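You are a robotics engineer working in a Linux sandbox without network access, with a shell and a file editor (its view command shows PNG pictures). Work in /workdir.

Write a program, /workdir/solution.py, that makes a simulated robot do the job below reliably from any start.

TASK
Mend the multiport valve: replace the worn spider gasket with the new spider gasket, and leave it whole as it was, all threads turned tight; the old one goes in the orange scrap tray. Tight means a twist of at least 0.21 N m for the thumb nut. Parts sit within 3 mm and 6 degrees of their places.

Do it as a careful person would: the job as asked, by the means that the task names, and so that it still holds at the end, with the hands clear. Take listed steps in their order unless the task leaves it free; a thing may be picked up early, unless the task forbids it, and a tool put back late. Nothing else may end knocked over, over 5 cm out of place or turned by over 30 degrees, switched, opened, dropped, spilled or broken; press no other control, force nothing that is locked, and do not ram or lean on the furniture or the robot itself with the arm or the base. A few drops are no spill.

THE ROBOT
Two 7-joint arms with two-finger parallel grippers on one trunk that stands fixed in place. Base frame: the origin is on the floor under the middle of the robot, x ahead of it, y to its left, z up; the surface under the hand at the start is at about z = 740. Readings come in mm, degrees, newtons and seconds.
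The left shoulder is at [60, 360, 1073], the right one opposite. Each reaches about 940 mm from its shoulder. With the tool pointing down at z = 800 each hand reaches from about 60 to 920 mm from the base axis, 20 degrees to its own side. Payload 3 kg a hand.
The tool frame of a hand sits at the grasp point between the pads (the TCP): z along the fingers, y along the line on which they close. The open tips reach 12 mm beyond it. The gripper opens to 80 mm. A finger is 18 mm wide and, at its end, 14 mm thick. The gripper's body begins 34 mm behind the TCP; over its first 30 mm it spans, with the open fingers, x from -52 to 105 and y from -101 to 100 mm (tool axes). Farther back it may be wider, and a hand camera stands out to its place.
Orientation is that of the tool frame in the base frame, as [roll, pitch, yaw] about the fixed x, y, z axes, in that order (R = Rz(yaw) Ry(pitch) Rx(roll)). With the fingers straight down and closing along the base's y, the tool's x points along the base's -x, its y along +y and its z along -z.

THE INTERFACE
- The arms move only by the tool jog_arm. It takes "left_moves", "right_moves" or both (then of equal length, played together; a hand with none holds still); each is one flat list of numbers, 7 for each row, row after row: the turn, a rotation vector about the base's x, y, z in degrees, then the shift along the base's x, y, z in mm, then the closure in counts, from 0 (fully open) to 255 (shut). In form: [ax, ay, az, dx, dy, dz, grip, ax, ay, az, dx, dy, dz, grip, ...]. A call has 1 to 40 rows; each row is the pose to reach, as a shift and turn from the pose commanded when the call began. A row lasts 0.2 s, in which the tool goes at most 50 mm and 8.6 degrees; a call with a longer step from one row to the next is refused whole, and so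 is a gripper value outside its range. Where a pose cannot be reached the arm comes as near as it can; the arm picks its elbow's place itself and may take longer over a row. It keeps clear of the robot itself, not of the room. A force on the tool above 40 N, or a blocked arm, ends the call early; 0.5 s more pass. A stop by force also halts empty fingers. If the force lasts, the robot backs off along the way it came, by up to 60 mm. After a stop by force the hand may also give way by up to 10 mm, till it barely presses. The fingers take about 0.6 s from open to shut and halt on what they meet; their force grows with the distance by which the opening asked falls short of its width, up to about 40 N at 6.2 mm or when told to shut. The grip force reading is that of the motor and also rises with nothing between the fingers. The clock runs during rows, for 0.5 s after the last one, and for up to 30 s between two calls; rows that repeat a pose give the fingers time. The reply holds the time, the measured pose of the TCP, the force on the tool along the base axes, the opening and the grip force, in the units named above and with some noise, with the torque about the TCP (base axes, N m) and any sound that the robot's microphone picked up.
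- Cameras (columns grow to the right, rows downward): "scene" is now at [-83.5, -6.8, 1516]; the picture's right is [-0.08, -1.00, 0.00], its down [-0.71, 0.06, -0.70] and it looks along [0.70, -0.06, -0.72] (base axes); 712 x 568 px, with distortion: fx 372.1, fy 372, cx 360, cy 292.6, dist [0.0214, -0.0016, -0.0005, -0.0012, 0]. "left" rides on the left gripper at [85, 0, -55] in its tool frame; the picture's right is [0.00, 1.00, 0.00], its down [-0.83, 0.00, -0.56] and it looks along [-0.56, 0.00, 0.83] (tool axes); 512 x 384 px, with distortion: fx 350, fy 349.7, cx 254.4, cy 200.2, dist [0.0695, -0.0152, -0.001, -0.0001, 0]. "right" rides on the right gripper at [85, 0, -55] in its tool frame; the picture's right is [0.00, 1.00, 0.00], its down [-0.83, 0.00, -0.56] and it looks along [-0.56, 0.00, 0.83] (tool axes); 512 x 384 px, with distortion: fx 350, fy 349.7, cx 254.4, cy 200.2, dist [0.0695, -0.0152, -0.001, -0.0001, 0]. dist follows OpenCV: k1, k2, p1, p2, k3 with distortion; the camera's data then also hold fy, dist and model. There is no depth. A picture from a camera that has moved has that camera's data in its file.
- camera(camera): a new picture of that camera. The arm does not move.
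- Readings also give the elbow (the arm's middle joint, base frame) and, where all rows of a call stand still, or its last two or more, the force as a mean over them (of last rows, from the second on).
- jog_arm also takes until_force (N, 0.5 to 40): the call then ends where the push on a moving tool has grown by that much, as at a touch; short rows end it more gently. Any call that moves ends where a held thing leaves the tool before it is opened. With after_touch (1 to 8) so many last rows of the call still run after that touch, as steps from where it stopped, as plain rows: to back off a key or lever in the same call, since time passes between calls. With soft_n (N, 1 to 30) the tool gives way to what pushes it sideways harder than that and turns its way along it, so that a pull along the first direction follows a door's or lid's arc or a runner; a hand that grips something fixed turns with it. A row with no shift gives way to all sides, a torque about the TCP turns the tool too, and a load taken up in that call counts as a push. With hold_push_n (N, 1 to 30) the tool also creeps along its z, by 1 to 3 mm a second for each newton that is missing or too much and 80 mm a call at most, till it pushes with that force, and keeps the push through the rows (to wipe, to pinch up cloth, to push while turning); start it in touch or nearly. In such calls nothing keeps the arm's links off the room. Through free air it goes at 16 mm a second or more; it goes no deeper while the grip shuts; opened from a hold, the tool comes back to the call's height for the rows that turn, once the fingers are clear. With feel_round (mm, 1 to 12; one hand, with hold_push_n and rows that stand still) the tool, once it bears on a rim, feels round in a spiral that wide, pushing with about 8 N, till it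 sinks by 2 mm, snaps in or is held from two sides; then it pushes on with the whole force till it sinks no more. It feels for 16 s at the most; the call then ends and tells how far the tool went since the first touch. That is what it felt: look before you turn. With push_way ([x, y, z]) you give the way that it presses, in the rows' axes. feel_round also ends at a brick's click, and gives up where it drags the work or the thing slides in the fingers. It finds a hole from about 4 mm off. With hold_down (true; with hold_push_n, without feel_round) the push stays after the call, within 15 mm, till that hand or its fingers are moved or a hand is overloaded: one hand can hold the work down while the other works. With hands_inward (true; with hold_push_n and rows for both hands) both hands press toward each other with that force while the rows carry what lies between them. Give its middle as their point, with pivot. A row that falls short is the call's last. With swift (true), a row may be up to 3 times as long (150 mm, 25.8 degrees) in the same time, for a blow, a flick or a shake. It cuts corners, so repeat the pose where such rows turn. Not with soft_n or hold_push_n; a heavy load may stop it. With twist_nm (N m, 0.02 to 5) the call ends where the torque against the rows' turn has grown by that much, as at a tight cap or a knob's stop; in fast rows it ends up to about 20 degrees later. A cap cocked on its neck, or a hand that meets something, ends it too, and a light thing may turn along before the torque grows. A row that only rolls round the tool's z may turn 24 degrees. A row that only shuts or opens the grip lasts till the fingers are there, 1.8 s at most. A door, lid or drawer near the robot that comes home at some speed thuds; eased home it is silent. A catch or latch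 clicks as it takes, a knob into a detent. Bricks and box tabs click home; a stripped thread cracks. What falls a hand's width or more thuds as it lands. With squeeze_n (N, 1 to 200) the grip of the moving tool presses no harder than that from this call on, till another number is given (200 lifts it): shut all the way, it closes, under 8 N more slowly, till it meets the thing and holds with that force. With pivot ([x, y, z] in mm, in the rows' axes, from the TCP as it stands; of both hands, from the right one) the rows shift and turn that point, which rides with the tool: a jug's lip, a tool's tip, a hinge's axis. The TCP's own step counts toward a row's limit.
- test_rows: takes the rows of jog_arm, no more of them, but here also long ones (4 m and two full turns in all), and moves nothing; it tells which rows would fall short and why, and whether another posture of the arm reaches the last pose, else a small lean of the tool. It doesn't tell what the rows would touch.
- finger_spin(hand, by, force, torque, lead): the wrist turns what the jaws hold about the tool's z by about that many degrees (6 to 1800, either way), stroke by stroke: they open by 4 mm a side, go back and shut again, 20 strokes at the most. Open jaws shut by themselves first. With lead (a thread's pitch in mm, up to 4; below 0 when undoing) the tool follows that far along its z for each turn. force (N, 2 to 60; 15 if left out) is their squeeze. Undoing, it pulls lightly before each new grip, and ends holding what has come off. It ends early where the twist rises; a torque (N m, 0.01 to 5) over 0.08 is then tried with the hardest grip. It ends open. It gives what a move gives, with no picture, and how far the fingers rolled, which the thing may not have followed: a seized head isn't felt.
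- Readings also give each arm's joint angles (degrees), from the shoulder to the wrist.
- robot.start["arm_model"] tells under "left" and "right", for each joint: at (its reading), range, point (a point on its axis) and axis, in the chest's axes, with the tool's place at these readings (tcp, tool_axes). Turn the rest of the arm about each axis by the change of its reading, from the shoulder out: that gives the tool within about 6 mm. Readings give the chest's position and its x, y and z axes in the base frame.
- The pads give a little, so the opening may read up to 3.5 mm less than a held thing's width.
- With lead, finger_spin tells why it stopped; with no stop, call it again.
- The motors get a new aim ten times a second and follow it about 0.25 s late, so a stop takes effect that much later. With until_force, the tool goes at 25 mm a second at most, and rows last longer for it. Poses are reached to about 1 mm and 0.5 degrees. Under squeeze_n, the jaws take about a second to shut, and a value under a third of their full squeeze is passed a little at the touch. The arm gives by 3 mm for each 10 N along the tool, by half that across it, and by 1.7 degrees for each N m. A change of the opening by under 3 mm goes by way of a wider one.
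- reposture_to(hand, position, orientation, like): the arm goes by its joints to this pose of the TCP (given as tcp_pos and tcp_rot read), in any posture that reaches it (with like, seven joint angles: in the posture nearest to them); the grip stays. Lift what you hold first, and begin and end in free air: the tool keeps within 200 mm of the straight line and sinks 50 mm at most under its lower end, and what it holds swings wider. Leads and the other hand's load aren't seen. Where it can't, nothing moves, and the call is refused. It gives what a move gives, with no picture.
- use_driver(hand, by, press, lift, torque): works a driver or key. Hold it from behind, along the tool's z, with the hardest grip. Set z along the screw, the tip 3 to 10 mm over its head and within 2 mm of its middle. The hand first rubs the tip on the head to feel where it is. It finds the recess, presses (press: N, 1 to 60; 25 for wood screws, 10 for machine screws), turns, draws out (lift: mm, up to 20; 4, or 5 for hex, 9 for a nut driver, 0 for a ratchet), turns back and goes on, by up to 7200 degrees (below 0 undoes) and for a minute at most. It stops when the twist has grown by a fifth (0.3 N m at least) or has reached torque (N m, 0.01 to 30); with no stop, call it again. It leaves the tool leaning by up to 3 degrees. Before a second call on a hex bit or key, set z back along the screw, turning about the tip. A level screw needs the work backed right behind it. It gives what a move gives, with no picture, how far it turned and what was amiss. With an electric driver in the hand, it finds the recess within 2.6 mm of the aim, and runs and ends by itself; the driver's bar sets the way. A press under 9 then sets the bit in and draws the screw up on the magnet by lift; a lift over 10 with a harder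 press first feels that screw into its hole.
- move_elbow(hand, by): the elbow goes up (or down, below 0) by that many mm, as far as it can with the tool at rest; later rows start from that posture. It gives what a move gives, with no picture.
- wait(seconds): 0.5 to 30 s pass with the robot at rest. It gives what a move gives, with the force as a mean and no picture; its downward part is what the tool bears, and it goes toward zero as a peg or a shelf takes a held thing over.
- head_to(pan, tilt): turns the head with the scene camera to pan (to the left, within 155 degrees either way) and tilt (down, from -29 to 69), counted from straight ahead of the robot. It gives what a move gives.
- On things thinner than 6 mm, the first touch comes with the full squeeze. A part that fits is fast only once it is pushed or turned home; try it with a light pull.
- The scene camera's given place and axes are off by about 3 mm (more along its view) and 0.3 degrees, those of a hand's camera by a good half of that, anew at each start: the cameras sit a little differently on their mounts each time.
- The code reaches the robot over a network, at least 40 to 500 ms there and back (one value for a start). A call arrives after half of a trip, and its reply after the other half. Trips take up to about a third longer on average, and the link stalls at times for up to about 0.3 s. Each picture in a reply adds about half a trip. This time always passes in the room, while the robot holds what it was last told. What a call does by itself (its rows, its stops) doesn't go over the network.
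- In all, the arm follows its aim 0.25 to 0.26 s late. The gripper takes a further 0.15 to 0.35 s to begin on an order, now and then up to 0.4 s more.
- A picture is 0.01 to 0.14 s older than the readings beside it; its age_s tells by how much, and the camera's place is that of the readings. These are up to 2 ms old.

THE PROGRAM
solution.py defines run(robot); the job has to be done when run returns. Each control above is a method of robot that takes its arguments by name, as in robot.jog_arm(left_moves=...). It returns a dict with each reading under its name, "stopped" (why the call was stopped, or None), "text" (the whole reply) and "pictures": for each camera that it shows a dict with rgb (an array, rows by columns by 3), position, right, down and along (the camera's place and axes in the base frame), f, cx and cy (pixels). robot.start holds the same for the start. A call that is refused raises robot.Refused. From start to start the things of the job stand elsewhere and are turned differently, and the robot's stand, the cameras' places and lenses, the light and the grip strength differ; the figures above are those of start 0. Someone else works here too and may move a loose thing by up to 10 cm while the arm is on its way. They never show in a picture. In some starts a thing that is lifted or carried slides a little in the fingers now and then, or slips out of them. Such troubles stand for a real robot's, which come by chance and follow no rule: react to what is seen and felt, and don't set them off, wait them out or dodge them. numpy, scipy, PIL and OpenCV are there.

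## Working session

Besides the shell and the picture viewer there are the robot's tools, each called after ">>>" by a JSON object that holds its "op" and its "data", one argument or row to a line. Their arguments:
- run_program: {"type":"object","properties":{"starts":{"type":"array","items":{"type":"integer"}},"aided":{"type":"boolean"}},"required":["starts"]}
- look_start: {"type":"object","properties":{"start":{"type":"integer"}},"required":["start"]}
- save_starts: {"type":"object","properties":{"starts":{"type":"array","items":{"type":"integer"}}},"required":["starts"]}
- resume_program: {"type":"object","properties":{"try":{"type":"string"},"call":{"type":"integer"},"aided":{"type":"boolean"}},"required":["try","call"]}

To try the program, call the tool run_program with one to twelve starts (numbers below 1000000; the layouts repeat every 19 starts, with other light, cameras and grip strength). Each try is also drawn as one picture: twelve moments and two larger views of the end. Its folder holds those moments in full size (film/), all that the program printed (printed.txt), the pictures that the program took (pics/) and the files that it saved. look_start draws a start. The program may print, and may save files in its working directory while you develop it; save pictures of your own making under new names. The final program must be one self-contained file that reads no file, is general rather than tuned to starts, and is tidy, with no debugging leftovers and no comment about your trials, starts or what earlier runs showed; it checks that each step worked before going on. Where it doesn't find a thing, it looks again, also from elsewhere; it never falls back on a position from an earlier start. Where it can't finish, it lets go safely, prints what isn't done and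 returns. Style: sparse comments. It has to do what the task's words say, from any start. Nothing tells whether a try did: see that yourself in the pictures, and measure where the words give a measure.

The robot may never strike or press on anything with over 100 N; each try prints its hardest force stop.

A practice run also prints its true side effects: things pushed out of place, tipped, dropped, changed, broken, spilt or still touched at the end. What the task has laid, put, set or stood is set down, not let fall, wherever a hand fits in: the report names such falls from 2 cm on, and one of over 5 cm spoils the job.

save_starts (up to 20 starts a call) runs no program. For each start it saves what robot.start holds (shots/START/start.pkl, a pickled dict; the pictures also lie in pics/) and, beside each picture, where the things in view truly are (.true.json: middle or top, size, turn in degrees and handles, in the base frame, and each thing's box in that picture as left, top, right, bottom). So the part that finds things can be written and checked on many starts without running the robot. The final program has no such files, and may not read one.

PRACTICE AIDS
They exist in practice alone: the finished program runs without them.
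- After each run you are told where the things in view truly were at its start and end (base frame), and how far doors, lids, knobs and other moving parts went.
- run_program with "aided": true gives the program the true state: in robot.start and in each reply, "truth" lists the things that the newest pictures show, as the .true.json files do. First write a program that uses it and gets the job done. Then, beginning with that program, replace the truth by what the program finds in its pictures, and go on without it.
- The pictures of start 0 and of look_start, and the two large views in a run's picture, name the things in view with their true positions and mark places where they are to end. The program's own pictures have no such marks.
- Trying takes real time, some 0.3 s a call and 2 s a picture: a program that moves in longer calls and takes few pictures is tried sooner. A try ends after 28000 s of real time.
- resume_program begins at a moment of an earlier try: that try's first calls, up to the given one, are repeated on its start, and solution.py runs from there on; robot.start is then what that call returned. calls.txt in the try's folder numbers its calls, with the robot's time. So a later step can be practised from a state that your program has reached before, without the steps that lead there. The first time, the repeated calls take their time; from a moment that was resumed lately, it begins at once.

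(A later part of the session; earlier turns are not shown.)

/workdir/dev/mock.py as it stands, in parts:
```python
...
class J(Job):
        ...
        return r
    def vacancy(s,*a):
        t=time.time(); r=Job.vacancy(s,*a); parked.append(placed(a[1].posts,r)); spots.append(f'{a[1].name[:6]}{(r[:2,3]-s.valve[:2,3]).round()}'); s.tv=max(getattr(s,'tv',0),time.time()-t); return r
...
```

```bash
cd /workdir; sed 's/^    def vacancy(s,\*a):/    def berth(s,arm,part,places,taken,margin):\n        r=Job.berth(s,arm,part,places,taken,margin)\n        if not parked: print("    berth",part.name,margin,None if r[0] is None else (r[0][:2,3]-s.valve[:2,3], yaw_of(r[0])))\n        return r\n    def vacancy(s,*a):/' dev/mock.py > /tmp/mk.py; python3 /tmp/mk.py 5 12 | grep -v grip
```

```text
    berth cover 35 (array([-20., 620.]), np.float64(-0.0))
    berth rotor 35 None
    berth rotor 22 None
    berth rotor 10 None
    berth cover 22 (array([-50., 600.]), np.float64(-0.0))
    berth rotor 22 None
    berth rotor 10 None
    berth cover 10 (array([-60., 210.]), np.float64(-0.0))
    berth rotor 10 (array([-70., 570.]), np.float64(-0.0))
    berth handle 10 (array([-20., 670.]), np.float64(-0.0))
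    berth thumb nut 1 10 (array([-110., -140.]), np.float64(29.999999999999996))
    berth thumb nut 2 10 None
    berth handle 35 (array([-10., 580.]), np.float64(-0.0))
   swing [-234.5 -156.5]
Trouble: there is no room for the cover.
FAIL there is no room for the cover
5 [780.  40.] left t 358 calls 109 pics 14 minspare -6 plan s 0.1 handle[-10. 580.] thumb [-50. 180.] thumb [ 30. 220.] thumb [-60. 670.]
    berth cover 35 (array([ -50., -470.]), np.float64(-0.0))
    berth rotor 35 (array([ -20., -640.]), np.float64(-0.0))
    berth handle 35 None
    berth handle 22 None
    berth handle 10 (array([-110.,  170.]), np.float64(89.99999999999999))
    berth thumb nut 1 35 None
    berth thumb nut 1 22 None
    berth thumb nut 1 10 (array([ -80., -150.]), np.float64(29.999999999999996))
    berth thumb nut 2 35 None
    berth thumb nut 2 22 None
    berth thumb nut 2 10 None
    berth cover 22 (array([ -60., -450.]), np.float64(-0.0))
    berth rotor 22 (array([ -60., -620.]), np.float64(-0.0))
    berth handle 22 None
    berth handle 10 (array([-110.,  170.]), np.float64(89.99999999999999))
    berth thumb nut 1 22 None
    berth thumb nut 1 10 (array([ -80., -150.]), np.float64(29.999999999999996))
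    berth thumb nut 2 22 None
    berth thumb nut 2 10 (array([  20., -540.]), np.float64(-30.00000000000003))
    berth thumb nut 3 22 None
    berth thumb nut 3 10 None
    berth cover 10 (array([ -50., -440.]), np.float64(-0.0))
    berth rotor 10 (array([ -80., -610.]), np.float64(-0.0))
    berth handle 10 (array([-110.,  170.]), np.float64(89.99999999999999))
    berth thumb nut 1 10 (array([ -80., -150.]), np.float64(29.999999999999996))
    berth thumb nut 2 10 (array([  20., -540.]), np.float64(-30.00000000000003))
    berth thumb nut 3 10 None
    berth handle 35 (array([ -10., -440.]), np.float64(-0.0))
   swing [155.3 233.3]
Trouble: there is no room for the cover.
FAIL there is no room for the cover
12 [780. -60.] right t 351 calls 104 pics 11 minspare 99 plan s 0.4 handle[ -10. -440.] thumb [ -60. -530.] thumb [ -80. -620.] thumb [  30. -530.]
```

```bash
cd /workdir && wc -l src/*.py dev/*.py && cat src/a_head.py src/d_arm.py
```

```text
   86 src/a_head.py
  239 src/b_vis.py
  127 src/c_parts.py
  128 src/d_arm.py
  501 src/e_job.py
   14 dev/e1.py
   27 dev/e2.py
   26 dev/e3.py
   11 dev/e4.py
   24 dev/e5.py
   35 dev/e6.py
   19 dev/e7.py
   21 dev/e8.py
   66 dev/e9.py
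   25 dev/geo.py
   73 dev/lib0.py
   69 dev/lib1.py
   76 dev/mock.py
   13 dev/mont.py
   36 dev/proxy.py
  105 dev/t.py
   45 dev/tail.py
   16 dev/v1.py
   10 dev/v2.py
    9 dev/v3.py
   30 dev/v4.py
    5 dev/v5.py
   38 dev/v6.py
   16 dev/v7.py
   29 dev/v8.py
    8 dev/v9.py
    6 dev/x1.py
 1933 total
"""Replace the spider gasket of a multiport valve.

Lengths are in mm and angles in degrees. A pose is a 4 x 4 matrix. A part's frame has its origin
on its axis at its foot; the valve's frame lies on the table with x toward the FILTER mark.
"""
import cv2
import numpy as np
from scipy.ndimage import map_coordinates
from scipy.spatial.transform import Rotation

UP = np.array([0.0, 0.0, 1.0])


# ---------------------------------------------------------------- geometry

def polar(r, angle, z=0.0):
    a = np.radians(angle)
    return np.array([r * np.cos(a), r * np.sin(a), z])


def wrap(angle, period=360.0):
    return (angle + period / 2) % period - period / 2


def pose_at(p, yaw=0.0):
    T = np.eye(4)
    T[:3, :3] = Rotation.from_euler('z', yaw, degrees=True).as_matrix()
    T[:3, 3] = p
    return T


def tool_at(p, yaw=0.0, lean=0.0):
    """Fingers down, closing across the heading yaw; lean tips them toward that heading."""
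    T = pose_at(p)
    T[:3, :3] = Rotation.from_euler('ZY', [yaw, 180 - lean], degrees=True).as_matrix()
    return T


def nudge(v):
    T = pose_at(v[:3])
    T[:3, :3] = Rotation.from_rotvec(v[3:], degrees=True).as_matrix()
    return T


def inv(T):
    return np.linalg.inv(T)


def apply(T, P):
    return np.asarray(P, float) @ T[:3, :3].T + T[:3, 3]


def yaw_of(T):
    return np.degrees(np.arctan2(-T[0, 1], T[1, 1]))


def tilt_of(T):
    return np.degrees(np.arccos(np.clip(T[2, 2], -1, 1)))


def flat(v):
    return float(np.hypot(v[0], v[1]))


def apart(A, B):
    return flat(A[:3, 3] - B[:3, 3])


def raised(T, height):
    return pose_at(UP * height) @ T


def placed(posts, T):
    """Posts are upright cylinders (x, y, radius, top) that stand for a thing's bulk."""
    posts = np.array(posts, float)
    posts[:, [0, 1, 3]] = apply(T, posts[:, [0, 1, 3]])
    return posts


def beside(points, posts):
    return np.linalg.norm(points[:, None, :2] - posts[:, :2], axis=2) - posts[:, 2]


def clearance(points, posts):
    return np.maximum(beside(points, posts), points[:, None, 2] - posts[:, 3]).min()



# ---------------------------------------------------------------- arms

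HAND = np.array([(x, y, z) for y in np.linspace(-101, 101, 19) for x, z in ((-20, -34.5), (0, -34.5), (20, -34.5),
                                                                           (-32, -60), (32, -60))]
                + [(x, y, z) for x, z in ((-53, -43), (-37, -43), (70, -47), (88, -47), (106, -47))
                   for y in (-14, 0, 14)])


def fingers(jaws):
    return np.array([(x, s * (jaws / 2 + y), z) for x in (-9, 9) for s in (-1, 1)
                     for y, z in ((0, 12), (14, 12), (16, -8), (30, -28))])


class Mishap(Exception):
    """A step has not worked."""


class Arm:
    """One arm. It keeps the commanded place, yaw and lean; the yaw is not wrapped."""

    def __init__(self, robot, side):
        self.robot, self.side = robot, side
        self.sign = 1 if side == 'left' else -1
        self.shoulder = np.array([60.0, 360.0 * self.sign, 1073.0])
        self.mount = np.zeros(6)
        self.reply = robot.start
        self.jaws, self.load = 80.0, None
        self.eye = inv(self.tool) @ camera_pose(robot.start['pictures'][side])
        self.sync()

    def reading(self, name):
        return np.array(self.reply[f'{self.side}_{name}'], float)

    @property
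    def tool(self):
        T = pose_at(self.reading('tcp_pos'))
        T[:3, :3] = Rotation.from_euler('xyz', self.reading('tcp_rot'), degrees=True).as_matrix()
        return T

    @property
    def opening(self):
        return float(self.reading('grip_width'))

    @property
    def bulk(self):
        """Points on the hand and on the underside of its load, in the tool frame."""
        if self.load is None:
            return np.vstack([HAND, fingers(80), fingers(20)])
        rim = [polar(r, a) + (x, y, 0) for x, y, r, _ in self.load.posts for a in range(0, 360, 30)]
        return np.vstack([HAND, fingers(self.load.width), apply(inv(self.load.grip), rim)])

    def bearing(self, p):
        return np.degrees(np.arctan2(p[1] - self.shoulder[1], p[0] - self.shoulder[0]))

    def yaw_range(self, p):
        """The yaws that the wrist allows with the fingers down."""
        return self.bearing(p) + np.array([-195.0, 103.0] if self.sign > 0 else [-103.0, 195.0])

    def spare(self, T):
        """How much reach is left at a tool pose."""
        d = T[:3, 3] - self.shoulder
        along = d @ T[:3, 2]
        return 716 - np.hypot(np.sqrt(max(d @ d - along ** 2, 0)) - 88, along - 207)

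    def aim(self, T):
        """A tool pose as place, yaw and lean."""
        middle = self.yaw_range(T[:3, 3]).mean()
        yaw = middle + wrap(yaw_of(T) - middle)
        return T[:3, 3].copy(), yaw, np.degrees(np.arctan2(T[:3, 2] @ polar(1, yaw), -T[2, 2]))

    def sync(self):
        self.p, yaw, self.lean = self.aim(self.tool)
        near = self.bearing(self.p) + self.sign * self.reading('joint angles')[6]
        self.yaw, self.turn = near + wrap(yaw - near), self.tool[:3, :3]

    def encode(self, rows):
        numbers, last = [], np.zeros(3)
        for p, yaw, lean, jaws in rows:
            v = Rotation.from_matrix(tool_at(0, yaw, lean)[:3, :3] @ self.turn.T).as_rotvec(degrees=True)
            other = v * (1 - 360 / max(np.linalg.norm(v), 1e-6))
            last = min(v, other, key=lambda u: np.linalg.norm(u - last))
            numbers += [*last, *(p - self.p), np.clip(255 * (1 - jaws / 80), 0, 255)]
        return {f'{self.side}_moves': [float(x) for x in numbers]}

    def play(self, rows, **options):
        """Runs rows of (place, yaw, lean, jaws); tells whether they ran without a stop."""
        for i in range(0, len(rows), 40):
            self.reply = self.robot.jog_arm(**self.encode(rows[i:i + 40]), **options)
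            p, self.yaw, self.lean, self.jaws = rows[i:i + 40][-1]
            self.p, self.turn = np.array(p, float), tool_at(0, self.yaw, self.lean)[:3, :3]
            stopped = bool(self.reply['stopped'])
            if stopped or 'out of reach' in self.reply['text'] or 'hold_push_n' in options:
                self.sync()
            if self.load and self.opening < 0.5 * self.load.width:
                raise Mishap(f'the {self.load.name} has slipped out')
            if stopped:
                return False
        return True

    def leg(self, rows, p=None, yaw=None, lean=None, jaws=None, step=45.0, turn=8.0, rest=0):
        """rows, followed by a straight leg and some rows at rest."""
        start = rows[-1] if rows else (self.p, self.yaw, self.lean, self.jaws)
        end = [old if new is None else new for old, new in zip(start, (p, yaw, lean, jaws))]
        shift, swing, tip = np.asarray(end[0], float) - start[0], end[1] - start[1], end[2] - start[2]
        n = max(1, int(np.ceil(max(np.linalg.norm(shift) / step, np.hypot(swing, tip) / turn) - 1e-6)))
        return rows + [(start[0] + shift * f, start[1] + swing * f, start[2] + tip * f, end[3])
                       for f in [(i + 1) / n for i in range(n)] + [1.0] * rest]

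    def go(self, p=None, yaw=None, lean=None, jaws=None, step=45.0, turn=8.0, rest=0, **options):
        return self.play(self.leg([], p, yaw, lean, jaws, step, turn, rest), **options)

    def settle(self, T):
        """Corrects the measured pose of the tool to T."""
        for _ in range(3):
            miss = inv(T) @ self.tool
            self.sync()
            if np.linalg.norm(miss[:3, 3]) < 0.4 and max(tilt_of(miss), abs(yaw_of(miss))) < 0.3:
                return
            self.go(*self.aim(T), step=15, rest=1)

    def snap(self):
        picture = self.robot.camera(camera=self.side)['pictures'][self.side]
        return View(picture, self.mount, camera_pose(picture) @ inv(self.eye), self.opening)

    def viewpoint(self, target, distance, yaw, lean=0.0):
        return tool_at(target - apply(tool_at(0, yaw, lean) @ self.eye, UP * distance), yaw, lean)
```

```bash
cd /workdir && cat src/c_parts.py
```

```text
# ---------------------------------------------------------------- the parts' shapes

NUT_ANGLES = (0, 125, -125)
STUD_CIRCLE = 92.0
NUT_TOP = 130.0
SPOKES = range(0, 360, 72)

VALVE = [arc(69.3, 109.6, 109.6, 'pale')]
VALVE += [arc(14.3, 116.7, 129.8, 'blue', polar(STUD_CIRCLE, a), gap=2) for a in NUT_ANGLES]

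HANDLE = (bar(-100, -16, 10.3, 7.5, 21.2, 'red') + bar(-8, 8, 13.9, 1, 23.8, 'red', gap=2)
          + [sides([(-103.6, 6), (-103.6, -6)], 2, 21.2, 'red', gap=1.5),
             sides([(14, -7.3), (31.8, 0), (14, 7.3)], 13.2, 23.8, 'red', gap=2)]
          + [arc(6, 1, 23.8, 'red', (7.9, s * 7.9), sorted((s * 20, s * 90)), gap=2) for s in (-1, 1)])
HANDLE_HELD = (bar(-70, -16, 10.3, 7.5, 21.2, 'red', gap=1.5)
               + [sides([(-14.2, -6), (-14.2, 6)], 23, 23, 'pale', gap=0.6)])

NUT = [arc(14.3, 20.7, 33.8, 'blue', gap=1.5), Rod(14.6, 21.5, 33, 'blue')]
NUT_HELD = [arc(14.6, 20.7, None, 'blue', gap=1), Rod(9, 0.5, 11, 'warm'), arc(8.8, 0, None, 'warm', gap=0.7)]

COVER = [arc(69.3, 21.6, 21.6, 'pale')]
for angle in NUT_ANGLES:
    COVER += bar(77, 99, 13, 0, 8, 'cool', angle, gap=1.5) + [sides([(104, -8), (104, 8)], 0, 8, 'cool', angle, 1.5)]
COVER_HELD = COVER + [sides([(-52.2, 19.8), (-56.3, 19.8)], 21.6, 21.6, 'blue', gap=0.3),
                      sides([(-56.3, -20.2), (-52.2, -20.2)], 21.6, 21.6, 'blue', gap=0.3)]

ROTOR = [arc(61.6, 14, 14, 'pale'),
         sides([(-23.2, -11.8), (-23.2, 11.8), (-47.1, 23.6), (-52, 0), (-47.1, -23.6), (-23.2, -11.8)],
               14, 21, 'blue', gap=1.5)]

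GASKET = [arc(62.3, 1, 7.1, 'cool')]
for angle in SPOKES:
    GASKET += bar(16, 52, 3.2, 1, 7.1, 'cool', angle)
    GASKET += [arc(55.1, 1, 7.1, 'cool', span=(angle + 7, angle + 65), inward=True),
               arc(12.9, 1, 7.1, 'cool', span=(angle + 20, angle + 52))]

TRAY = [sides([(87, -72), (87, 72)], 2, 25, 'red', angle, gap=5) for angle in range(0, 360, 90)]

LEAFLET = [Line((0, -210, 2), (0, 210, 2), (-1, 0, 0), 'pale')]
LEAFLET += [Line((0, 210 * s, 2), (45, 210 * s, 125), (0, s, 0), 'pale') for s in (-1, 1)]


BODY_POSTS = [(0, 0, 73, 88), (0, 88, 30, 75), (0, -88, 30, 75)]
BODY_POSTS += [(*polar(STUD_CIRCLE, a)[:2], r, top) for a in NUT_ANGLES for r, top in ((16, 88), (5, 109))]
BOARD_POSTS = [(0, 0, 100, 0)]
LEAFLET_POSTS = [(20 * k + 20, y, 25, 54 * k + 54) for k in range(5) for y in range(-210, 211, 30)]


# ---------------------------------------------------------------- the loose things

class Thing:
    """Something that can be seen, and that someone may move."""
    symmetry = 360
    slack = (4, 4, 0.5, 0.3, 0.3, 4)
    sure = 0.6

    def __init__(self, name, pose=None):
        self.name, self.pose, self.fitted = name, pose, False


class Tray(Thing):
    outline, symmetry, sure, floor = TRAY, 90, 0.4, 4
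    posts = [(x, y, 62, 25) for x in (-44, 44) for y in (-44, 44)]


class Part(Thing):
    """A part of the valve.

    grips are (place, yaw) on it; jaws is the opening to come with, width the one that it reads.
    entry is how far over its seat it first meets the valve, play how much too high it may sit.
    slide is how it may shift in the fingers, in the tool's axes.
    """
    leans, parked = (0, 12, 22), (0,)
    slide = (3, 0.4, 3, 0.2, 3, 0.5)
    play = 2.0

    def __init__(self, name, seat=None):
        super().__init__(name, seat)
        self.seat, self.fitted, self.grip = seat, seat is not None, None

    @property
    def height(self):
        return max(post[3] for post in self.posts)

    @property
    def size(self):
        return sum(post[2] ** 2 for post in self.posts)


class Handle(Part):
    outline, outline_held, parked = HANDLE, HANDLE_HELD, (0, 45, -45, 90, -90)
    posts = [(x, 0, 14, 24) for x in range(-92, 21, 16)]
    grips, jaws, width = [((0, 0, 14.5), 0)], 45, 25.4
    level, entry, play = 137.2, 14, 2.5


class Nut(Part):
    outline, outline_held, symmetry, leans = NUT, NUT_HELD, 30, (0, -30)
    slack, slide = (4, 4, 0.3, 0.01, 0.01, 0.01), (3, 0.4, 3, 0.2, 3, 0.01)
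    posts = [(0, 0, 15, 34)]
    grips, jaws, width = [((0, 0, 31), 0)], 41, 28.6
    level, entry, play = 103.0, 6, 2.5
    pitch, run = 1.25, 7.0


class Cover(Part):
    outline, outline_held = COVER, COVER_HELD
    slide = (3, 0.4, 3, 0.2, 3, 3)
    posts = [(0, 0, 73, 22), (0, 0, 22, 47)] + [(*polar(90, a)[:2], 17, 8) for a in NUT_ANGLES]
    grips, jaws, width = [((0, 0, 41), 0)], 62, 43.5
    level, entry = 88.0, 48


class Rotor(Part):
    outline = outline_held = ROTOR
    posts = [(0, 0, 62, 21), (0, 0, 14, 38), (0, 0, 9, 84)]
    grips, jaws, width = [((0, 0, 79), 90), ((0, 0, 79), -90)], 30, 9.5
    level, entry = 67.0, 22


class Gasket(Part):
    outline = outline_held = GASKET
    symmetry, slack = 72, (4, 4, 3, 3, 3, 4)
    posts = [(0, 0, 62, 7)]
    grips, jaws, width = [((32, 0, 12.5), 180)], 18, 6.0
    level, entry = 60.0, 28
```

```bash
cd /workdir && sed -n 1,420p src/e_job.py
```

```text
# ---------------------------------------------------------------- the bench

class Bench:
    """What stands where, and how to look and move among it."""

    def __init__(self, robot):
        self.robot = robot
        self.left, self.right = Arm(robot, 'left'), Arm(robot, 'right')
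        self.out = None
        self.scene_mount = np.zeros(6)
        self.valve, self.table = None, 740.0
        self.places = self.room = None
        self.fixtures, self.things = np.array([(0, 0, 5000, self.table)]), []

    def posts(self, but=None, wander=0.0):
        """All that may be in the way; what is loose is widened by wander."""
        held = (self.left.load, self.right.load, but)
        return np.vstack([self.fixtures] + [placed(t.posts, t.pose) + (0, 0, 0 if t.fitted else wander, 0)
                                            for t in self.things if t not in held])

    def travel(self, arm, T, jaws=None, steady=False):
        """Up, across and down to a tool pose, over all that is in between."""
        if self.out not in (None, arm):
            self.withdraw(self.out)
        self.out = arm
        start, end = np.array([*arm.p, arm.yaw, arm.lean]), np.hstack(arm.aim(T))
        way = [start, end]
        if flat(end - start) > 15 or flat((end - start)[3:]) > 12:
            if abs(end[3] - start[3]) > 40 and min(start[4], end[4]) < -15:
                inner = (start + end)[:2] / 2 - arm.shoulder[:2]
                inner = arm.shoulder[:2] + inner * min(1, 700 / flat(inner))
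                way[1:1] = [np.array([*inner, 0, yaw, 0]) for yaw in (start[3], end[3])]
            height = self.headroom(arm, way)
            way = [np.array([x, y, max(z, height), yaw, lean]) for x, y, z, yaw, lean in way] + [end]
        rows = []
        for i, (last, point) in enumerate(zip([start] + way, way)):
            if np.abs(point - last).max() > 1e-6:
                rows = arm.leg(rows, point[:3], *point[3:], jaws if i else None, 30 if arm.load else 45, rest=1)
        if not arm.play(arm.leg(rows, jaws=jaws) if steady or not rows else rows):
            raise Mishap(f'the {arm.side} hand has met something on its way')

    def headroom(self, arm, way):
        """The height at which the hand and its load clear everything along a way."""
        posts, bulk, height = self.posts(wander=100), arm.bulk, 0
        for a, b in zip(way, way[1:]):
            for x, y, _, yaw, lean in np.linspace(a, b, 30):
                points = apply(tool_at((x, y, 0), yaw, lean), bulk)
                height = max(height, 15 + (posts[:, 3] - points[:, 2:])[beside(points, posts) < 20].max())
        return height

    def withdraw(self, arm):
        self.out = arm
        self.travel(arm, tool_at((310, 540 * arm.sign, 1020)), None if arm.load else 80)
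        self.out = None

    def scenes(self):
        for pan, tilt in ((0, 48), (25, 48), (-25, 48), (0, 60)):
            self.robot.head_to(pan=pan, tilt=tilt)
            yield View(self.robot.camera(camera='scene')['pictures']['scene'], self.scene_mount)

    def look(self, arm, target, distance=230, turn=0.0):
        """A hand picture of a point, from the nearest clear place that the arm reaches."""
        places = [arm.viewpoint(target, distance + more, arm.bearing(target) + turn, lean)
                  for more in (0, 40, 80, 130) for lean in (0, 12, 24)]
        places = [T for T in places if arm.spare(T) > 3 and clearance(apply(T, arm.bulk), self.posts()) > 20]
        if not places:
            return None
        self.travel(arm, places[0], None if arm.load else 80, steady=True)
        return arm.snap()

    def is_other(self, thing, pose):
        return any(type(t) is type(thing) and t is not thing and apart(t.pose, pose) < 20 for t in self.things)

    def spot(self, view, thing, guess):
        """The thing's pose in a view, as near to guess as may be, or None."""
        x, y, z = guess[:3, 3]
        for level in (z, self.table) if z > self.table + 6 else (self.table,):
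            found = search(view, thing.outline, pose_at((x, y, level)), 130, range(0, thing.symmetry, 6), count=4)
            found = [fit([view], thing.outline, pose, thing.slack) for pose, _ in found]
            found = [pose for pose, share in found if share > thing.sure and not self.is_other(thing, pose)]
            if found:
                return min(found, key=lambda pose: apart(pose, guess))
        return None

    def glimpses(self, view, thing, level, count):
        """Where the scene camera may show the thing."""
        found = search(view, thing.outline, pose_at((750, 0, level)), 650, range(0, thing.symmetry, 9), 2.5, count)
        return [pose for pose, _ in found if not self.is_other(thing, pose)]

    def leads(self, arm, thing):
        """Places to look for a thing, the likeliest first."""
        last = thing.pose
        yield last
        yield from (pose_at(polar(130, angle)) @ last for angle in range(0, 360, 90))
        self.withdraw(arm)
        for view in self.scenes():
            yield from self.glimpses(view, thing, self.table, 4)

    def locate(self, arm, thing, leads=None):
        """Finds a thing with the hand camera; gives the view that shows it."""
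        for guess in leads or self.leads(arm, thing):
            for _ in range(3):
                view = self.look(arm, apply(guess, (0, 0, 15)))
                pose = view and self.spot(view, thing, guess)
                if pose is None:
                    break
                if apart(pose, guess) < 35:
                    thing.pose = pose
                    return view
                guess = pose
        raise Mishap(f'the {thing.name} is not found')

    def tour(self, arm, pose, stops):
        """Pictures of the valve from several sides."""
        views = [self.look(arm, apply(pose, (0, 0, height)), distance, -arm.sign * turn)
                 for height, distance, turn in stops]
        return [view for view in views if view]

    def calibrate(self, arm, views, pose, slack):
        """Fits the valve and the place of the hand's camera together."""
        pose, share = fit(views, VALVE, pose, slack, mounts=[arm.mount]) if views else (pose, 0)
        if share < 0.55:
            raise Mishap('the valve is not seen clearly')
        return pose

    def touch(self, arm, p):
        """The height of the top near p, felt with the shut fingers."""
        self.travel(arm, tool_at(p + UP * 22, arm.bearing(p)), 0, steady=True)
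        if arm.go(p + UP * 4, step=1, until_force=4):
            raise Mishap('the fingers feel nothing where they should')
        height = arm.p[2] - 12
        arm.go(p + UP * 25)
        return height

    def survey(self):
        """Finds the valve and what stands round it; gives the arm that is nearer and the scene."""
        self.fixtures[0, 3] += 200
        for arm in (self.left, self.right):
            self.withdraw(arm)
        self.fixtures[0, 3] = self.table
        for scene in self.scenes():
            [(rough, score)] = search(scene, VALVE, pose_at((750, 0, self.table)), 650, range(0, 360, 8), 3)
            if score > 0.4:
                break
        else:
            raise Mishap('the valve is not found')
        ground = self.fixtures
        [(leaflet, score)] = search(scene, LEAFLET, pose_at(rough[:3, 3] + (200, 0, 0)), 300, range(-40, 41, 4), 4)
        leaflet, _ = fit([scene], LEAFLET, leaflet, (8, 8, 0.5, 0.01, 0.01, 5), reaches=(5, 3, 2.5))
        standing = placed(LEAFLET_POSTS, leaflet) if score > 0.35 else np.zeros((0, 4))
        self.fixtures = np.vstack([ground, standing, placed([(0, 0, 120, 165)], rough)])

        near = self.left if rough[1, 3] > 0 else self.right
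        views = self.tour(near, rough, [(110, 280, -40)])
        if not views:
            raise Mishap('the valve is out of reach')
        [(pose, _)] = search(views[0], VALVE, rough, 50, range(-12, 13, 3))
        pose, _ = fit(views, VALVE, pose, (5, 5, 10, 0.01, 0.01, 3))
        views += self.tour(near, pose, [(150, 150, turn) for turn in (-90, 180, 90, 0)])
        pose = self.calibrate(near, views, pose, (5, 5, 8, 0.01, 0.01, 3))
        pose[2, 3] = self.touch(near, apply(pose, polar(STUD_CIRCLE, 125 * near.sign, NUT_TOP))) - NUT_TOP
        pose = self.calibrate(near, views, pose, (5, 5, 0.1, 0.01, 0.01, 3))
        if near is self.left:
            views = self.tour(self.right, pose, [(110, 240, -35), (110, 300, 0), (110, 240, 35)])
            self.calibrate(self.right, views, pose, (0.01,) * 6)

        self.valve, self.table = pose, pose[2, 3]
        shift = pose[:3, 3] - rough[:3, 3]
        self.scene_mount[:3] = scene.given[:3, :3].T @ shift
        ground[0, 3] = self.table
        self.fixtures = np.vstack([ground, placed(standing, pose_at(shift)), placed(BODY_POSTS, pose)])
        self.chart(scene)
        return near, scene

    def chart(self, scene, half=900, cell=5):
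        """Notes the bare places on the table and how much room there is round each."""
        centre = self.valve[:3, 3]
        warm, seen = scene.overhead('warm', centre, half, cell)
        red, _ = scene.overhead('red', centre, half, cell)
        x, y = np.meshgrid(*[np.arange(-half, half + 1, cell)] * 2)
        ring = seen & (np.abs(np.hypot(x, y) - 150) < 8) & (x < 0)
        bare = seen & (warm > 0.5 * np.median(warm[ring])) & (red < np.median(red[ring]) + 0.15)
        _, patches = cv2.connectedComponents(bare.astype(np.uint8))
        top = np.argwhere(np.isin(patches, patches[ring & bare]))[:, ::-1].astype(np.int32)
        top = cv2.fillConvexPoly(np.zeros(bare.shape, np.uint8), cv2.convexHull(top), 1)
        room = cv2.distanceTransform(bare & cv2.erode(top, np.ones((13, 13))), cv2.DIST_L2, 5) * cell
        self.places = (np.dstack([x, y, 0 * x]) + centre)[::2, ::2][room[::2, ::2] > 25]
        self.room = lambda points: map_coordinates(room, ((points - centre)[:, 1::-1].T + half) / cell, order=1)

    def berth(self, arm, part, places, taken, margin):
        """The first of the places where the part and the hand have room, as a pose and a footprint."""
        footprint = part.posts + [(0, 0, part.jaws / 2 + 16, 0)]
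        grip = part.grip if part is arm.load else tool_at(*part.grips[0])
        for turn in part.parked:
            turn, free = pose_at(0, yaw_of(self.valve) + turn), places
            for x, y, r, _ in placed(footprint, turn):
                points = free + (x, y, 0)
                free = free[np.minimum(self.room(points), beside(points, taken).min(1)) > r + margin]
            for place in free[:300]:
                merit, pose = self.stance(arm, part, pose_at(place) @ turn, grip, ease=10)
                if merit > 0:
                    return pose, placed(footprint, pose)
        return None, None

    def vacancy(self, arm, part, coming):
        """A bare place on the table for the part that leaves room for the parts to come."""
        reach = np.linalg.norm((self.places - arm.shoulder)[:, :2], axis=1)
        cost = np.linalg.norm(self.places - self.valve[:3, 3], axis=1) + 3 * np.maximum(reach - 700, 0)
        places = self.places[[i for i in np.argsort(cost) if reach[i] < 785]]
        queue = sorted([part] + coming, key=lambda other: -other.size)
        for wanted in (queue, [part]):
            for most in (35, 22, 10):
                taken, plan = self.posts()[1:], {}
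                for other in wanted:
                    berths = (self.berth(arm, other, places, taken, margin) for margin in (35, 22, 10) if margin <= most)
                    plan[other], footprint = next((b for b in berths if b[0] is not None), (None, None))
                    if footprint is None:
                        break
                    taken = np.vstack([taken, footprint])
                else:
                    return plan[part]
        raise Mishap(f'there is no room for the {part.name}')

    def stance(self, arm, part, pose, grip, ease=0.0):
        """Of a part's equal poses, the one that the hand takes best with this grip, and its merit."""
        others = self.posts(but=part)
        around = others[beside(pose[None, :3, 3], others)[0] > 0]
        options = []
        for turn in range(0, 360, part.symmetry):
            P = pose @ pose_at(0, turn)
            T = P @ grip
            p, yaw, lean = arm.aim(T)
            handy = arm.bearing(p) - (180 * arm.sign if lean < -15 else 0)
            low, high = arm.yaw_range(p)
            least = min(arm.spare(T) - 1.5, yaw - low, high - yaw) - ease
            if least > 0:
                least = min(least, clearance(apply(T, fingers(part.jaws)), around) - 3 - ease,
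                            clearance(apply(T, HAND), np.vstack([others, placed(part.posts, P)])) - 3 - ease)
            options.append((least if least <= 0 else 100 + min(least, 10) - abs(yaw - handy) / 15, P))
        return max(options, key=lambda option: option[0])

    def choose_grip(self, arm, part, goal=None):
        """The best grip on a part where it lies, which must also serve at the goal."""
        options = []
        for place, yaw in part.grips:
            for lean in part.leans:
                grip = tool_at(place, yaw, lean)
                merit, pose = self.stance(arm, part, part.pose, grip)
                if goal is not None:
                    merit = min(merit, self.stance(arm, part, goal, grip)[0])
                options.append((merit - abs(lean) if merit > 0 else merit, pose, grip))
        merit, pose, grip = max(options, key=lambda option: option[0])
        if merit <= 0:
            raise Mishap(f'the hand cannot get at the {part.name}')
        part.pose, part.grip = pose, grip


# ---------------------------------------------------------------- the job

class Job(Bench):
    FREE_TURN = 2250
    TWIST = 0.38

    def reach_for(self, arm, part, goal=None):
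        """Brings the open fingers round a part, after a last look from close by if it lies loose."""
        view = None if part.fitted else self.locate(arm, part)
        self.choose_grip(arm, part, goal)
        above = part.height + 22 - part.grip[2, 3]
        self.travel(arm, raised(part.pose @ part.grip, above), part.jaws, steady=True)
        if view:
            close = arm.snap()
            pose, share = fit([close], part.outline, part.pose, part.slack)
            if share < 0.45 or apart(pose, part.pose) > 3:
                raise Mishap(f'the {part.name} is no longer where it was')
            part.pose, _ = fit([view, close], part.outline, part.pose, part.slack)
        T = part.pose @ part.grip
        arm.settle(raised(T, above))
        arm.go(T[:3, 3], step=4, until_force=5)
        if arm.p[2] > T[2, 3] + 2.5:
            raise Mishap(f'the fingers have landed on something at the {part.name}')

    def shut(self, arm, part):
        arm.go(jaws=0)
        if abs(arm.opening - part.width) > 2.5:
            raise Mishap(f'the fingers have missed the {part.name}')

    def pick(self, arm, part, goal=None):
        self.reach_for(arm, part, goal)
        self.shut(arm, part)
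        if isinstance(part, Nut) and part.fitted:
            self.unscrew(arm, part)
        top = arm.p + UP * (part.entry + 8 if part.fitted else 20)
        arm.load, part.fitted = part, False
        if not arm.go(top, step=5, until_force=15) and not arm.go(top, step=3, soft_n=2):
            raise Mishap(f'the {part.name} is stuck')

    def regard(self, arm):
        """Sees how the load sits in the fingers now."""
        part, view = arm.load, arm.snap()
        best, most = None, 0.4
        for x, z, tip in ((0, 0, 0), (5, 0, 0), (-5, 0, 0), (0, 6, 0), (0, -6, 0), (0, 0, 7), (0, 0, -7)):
            start = view.tool @ nudge([x, 0, z, 0, tip, 0]) @ inv(part.grip)
            pose, share = fit([view], part.outline_held, start, part.slide, view.tool, reaches=(20, 12, 7, 4, 2.5, 2.5))
            if share > most + 0.05:
                best, most = pose, share
        if best is not None:
            part.grip = inv(best) @ view.tool

    def hover(self, arm, goal, above, look=True):
        """Holds the load level and true over goal; gives the tool pose that has it there."""
        part = arm.load
        _, goal = self.stance(arm, part, goal, part.grip)
        self.travel(arm, raised(goal @ part.grip, above + 10))
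        if look:
            self.regard(arm)
        arm.settle(raised(goal @ part.grip, above))
        return goal @ part.grip

    def release(self, arm):
        part, arm.load = arm.load, None
        part.pose = arm.tool @ inv(part.grip)
        arm.go(jaws=part.jaws)

    def back_off(self, arm, part):
        arm.go(arm.p + UP * (part.height + 22 - part.grip[2, 3]), step=10)

    def set_down(self, arm, goal):
        part = arm.load
        T = self.hover(arm, goal, 50)
        rows = arm.leg(arm.leg([], T[:3, 3] + UP * 10, step=5), T[:3, 3] - UP * 10, step=2)
        touched = not arm.play(rows, until_force=3.5)
        if not touched or arm.p[2] > T[2, 3] + 6:
            raise Mishap(f'the {part.name} has not come down where it should')
        self.release(arm)
        part.pose = pose_at((*part.pose[:2, 3], goal[2, 3]), yaw_of(part.pose))
        self.back_off(arm, part)

    def park(self, arm, part):
        coming = [t for t in self.things if t.fitted and not isinstance(t, Gasket)]
        self.set_down(arm, self.vacancy(arm, part, coming))

    def scrap(self, arm, part):
        self.locate(arm, self.tray)
        self.set_down(arm, pose_at(apply(self.tray.pose, UP * self.tray.floor), yaw_of(self.valve)))
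        self.locate(arm, part, [part.pose])
        if np.abs((inv(self.tray.pose) @ part.pose)[:2, 3]).max() > 25:
            raise Mishap(f'the {part.name} is not in the tray')

    def sink(self, arm, part, T):
        """Lowers the load toward tool pose T, feeling for the way in; tells whether it got there."""
        for _ in range(3):
            arm.go(np.append(arm.p[:2], T[2, 3] - 3), step=2, until_force=5)
            gap = arm.p[2] - T[2, 3]
            if gap < part.play:
                return True
            arm.go(rest=2, hold_push_n=9, feel_round=4, push_way=[0, 0, -1])
            if arm.p[2] - T[2, 3] > gap - 1.5:
                return False
        return arm.p[2] - T[2, 3] < part.play

    def seat(self, arm, part):
        for _ in range(3):
            plain = not isinstance(part, Gasket)
            if not plain:
                self.hover(arm, pose_at((-20, 200 * arm.sign, 0)) @ part.seat, 60)
            T = self.hover(arm, part.seat, part.entry + 4, look=plain)
            if self.sink(arm, part, T):
                break
            arm.go(np.append(arm.p[:2], T[2, 3] + part.entry + 8), step=5)
        else:
            raise Mishap(f'the {part.name} does not go home')
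        self.release(arm)
        part.pose, part.fitted = part.seat, True
        if isinstance(part, Nut):
            self.screw(arm, part)
        self.back_off(arm, part)

    def swing(self, arm):
        """The yaws between which the hand can turn a nut from where it stands."""
        if abs(arm.lean) < 15:
            return arm.yaw_range(arm.p)
        back = arm.bearing(arm.p) - 180 * arm.sign
        posts = self.posts()
        yaws = [yaw for yaw in back + arm.sign * np.arange(-33, 46, 2)
                if clearance(apply(tool_at(arm.p, yaw, arm.lean), HAND), posts) > 3]
        return min(yaws), max(yaws)

    def stroke(self, arm, nut, yaw, rows=()):
        """Rows that let go of a nut, go back to yaw and take hold of it again."""
        rows = arm.leg(arm.leg(list(rows), jaws=nut.jaws), yaw=yaw, turn=23 if abs(arm.lean) < 1 else 16)
        return arm.leg(rows, jaws=0)

    def unscrew(self, arm, nut):
        p, _, arm_lean = arm.aim(nut.pose @ nut.grip)
        low, high = self.swing(arm)
        upright = abs(arm_lean) < 15
        turned, options = 0.0, {} if upright else {'swift': True}
        arm.go(lean=arm_lean)
        while turned < 2 * self.FREE_TURN:
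            turned += high - low
            top = p + UP * min(turned / 360 * nut.pitch, nut.run)
            rows = arm.leg(self.stroke(arm, nut, low), top, high, turn=23 if upright else 16)
            if not arm.play(rows, **options) or abs(arm.opening - nut.width) > 2.5:
                raise Mishap(f'the {nut.name} does not turn')
            if turned > self.FREE_TURN:
                if arm.go(top + UP * 4, step=1, until_force=5):
                    return
                arm.go(top)
        raise Mishap(f'the {nut.name} does not come free')

    def screw(self, arm, nut):
        """Turns a nut down until it twice stands the twist from a fresh grip."""
        self.choose_grip(arm, nut)
        p, _, lean = arm.aim(nut.pose @ nut.grip)
        if abs(lean - arm.lean) > 15:
            self.back_off(arm, nut)
            self.reach_for(arm, nut)
        arm.go(p, lean=lean)
```

```bash
cd /workdir && sed -n 420,900p src/e_job.py
```

```text
        arm.go(p, lean=lean)
        arm.settle(tool_at(p, arm.yaw, lean))
        low, high = self.swing(arm)
        upright = abs(lean) < 15
        turned, stops = 0.0, 0
        while stops < 3:
            if turned > 1.6 * self.FREE_TURN:
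                raise Mishap(f'the {nut.name} does not get tight')
            arm.play(self.stroke(arm, nut, high), **({} if upright else {'swift': True}))
            if abs(arm.opening - nut.width) > 2.5:
                raise Mishap(f'the fingers have missed the {nut.name}')
            end = max(low, high - 40) if stops else low
            pace = 2 if stops else 8 if not upright else 23 if turned < 1500 else 12
            down = p - UP * min((turned + high - end) / 360 * nut.pitch, nut.run)
            stopped = not arm.go(down, end, lean, turn=pace, twist_nm=self.TWIST)
            turned += high - arm.yaw
            stops = stops + 1 if stopped else 0
        arm.go(jaws=nut.jaws)
        nut.pose = raised(nut.seat, -nut.run)

    def recover(self, arm, part):
        """Gets the hand clear after a mishap, with the part set down if it is still held."""
        if arm.load and arm.opening < 0.5 * part.width:
            arm.load = None
            part.pose = pose_at((*(arm.tool @ inv(part.grip))[:2, 3], self.table))
        if arm.load:
            arm.go(arm.p + UP * 30, step=10)
            self.park(arm, part)
        else:
            arm.go(jaws=part.jaws)
            arm.go(arm.p + UP * 30, step=10)

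    def transfer(self, arm, part, place, goal=None):
        for attempts_left in range(5, -1, -1):
            try:
                self.pick(arm, part, goal)
                return place(arm, part)
            except Mishap as mishap:
                print(f'Trouble: {mishap}.')
                self.recover(arm, part)
                if not attempts_left:
                    raise

    def prepare(self):
        self.main, scene = self.survey()

        def fitted(kind, name, place=(0, 0, 0)):
            return kind(name, self.valve @ pose_at(place + UP * kind.level))

        self.handle, self.cover = fitted(Handle, 'handle'), fitted(Cover, 'cover')
        self.rotor, self.worn = fitted(Rotor, 'rotor'), fitted(Gasket, 'worn gasket')
        self.nuts = [fitted(Nut, f'thumb nut {i + 1}', polar(STUD_CIRCLE, a)) for i, a in enumerate(NUT_ANGLES)]
        for nut in self.nuts:
            nut.pose = raised(nut.seat, -nut.run)
        self.handle.pose = self.handle.seat @ nudge([0, 0, 0.3, 0, -3, 0])
        self.things = [self.handle, *self.nuts, self.cover, self.rotor, self.worn]
        self.tray, self.new = Tray('scrap tray'), Gasket('new gasket')
        self.tray.pose = self.glimpses(scene, self.tray, self.table, 1)[0]
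        self.things.append(self.tray)
        self.locate(self.right, self.new, self.glimpses(scene, self.new, self.table + 20, 6))
        self.new.seat = self.worn.seat
        self.fixtures = np.vstack([self.fixtures, placed(BOARD_POSTS, self.new.pose)])
        self.things.append(self.new)

    def work(self):
        self.prepare()
        for part in (self.handle, *self.nuts, self.cover, self.rotor):
            self.transfer(self.main, part, self.park)
        self.transfer(self.left, self.worn, self.scrap)
        self.transfer(self.right, self.new, self.seat, self.new.seat)
        for part in (self.rotor, self.cover, *self.nuts, self.handle):
            self.transfer(self.main, part, self.seat, part.seat)
        self.look(self.main, apply(self.valve, (0, 0, 110)))
        self.withdraw(self.main)


def run(robot):
    job = Job(robot)
    try:
        job.work()
    except Mishap as mishap:
        print(f'Not done: {mishap}.')
```

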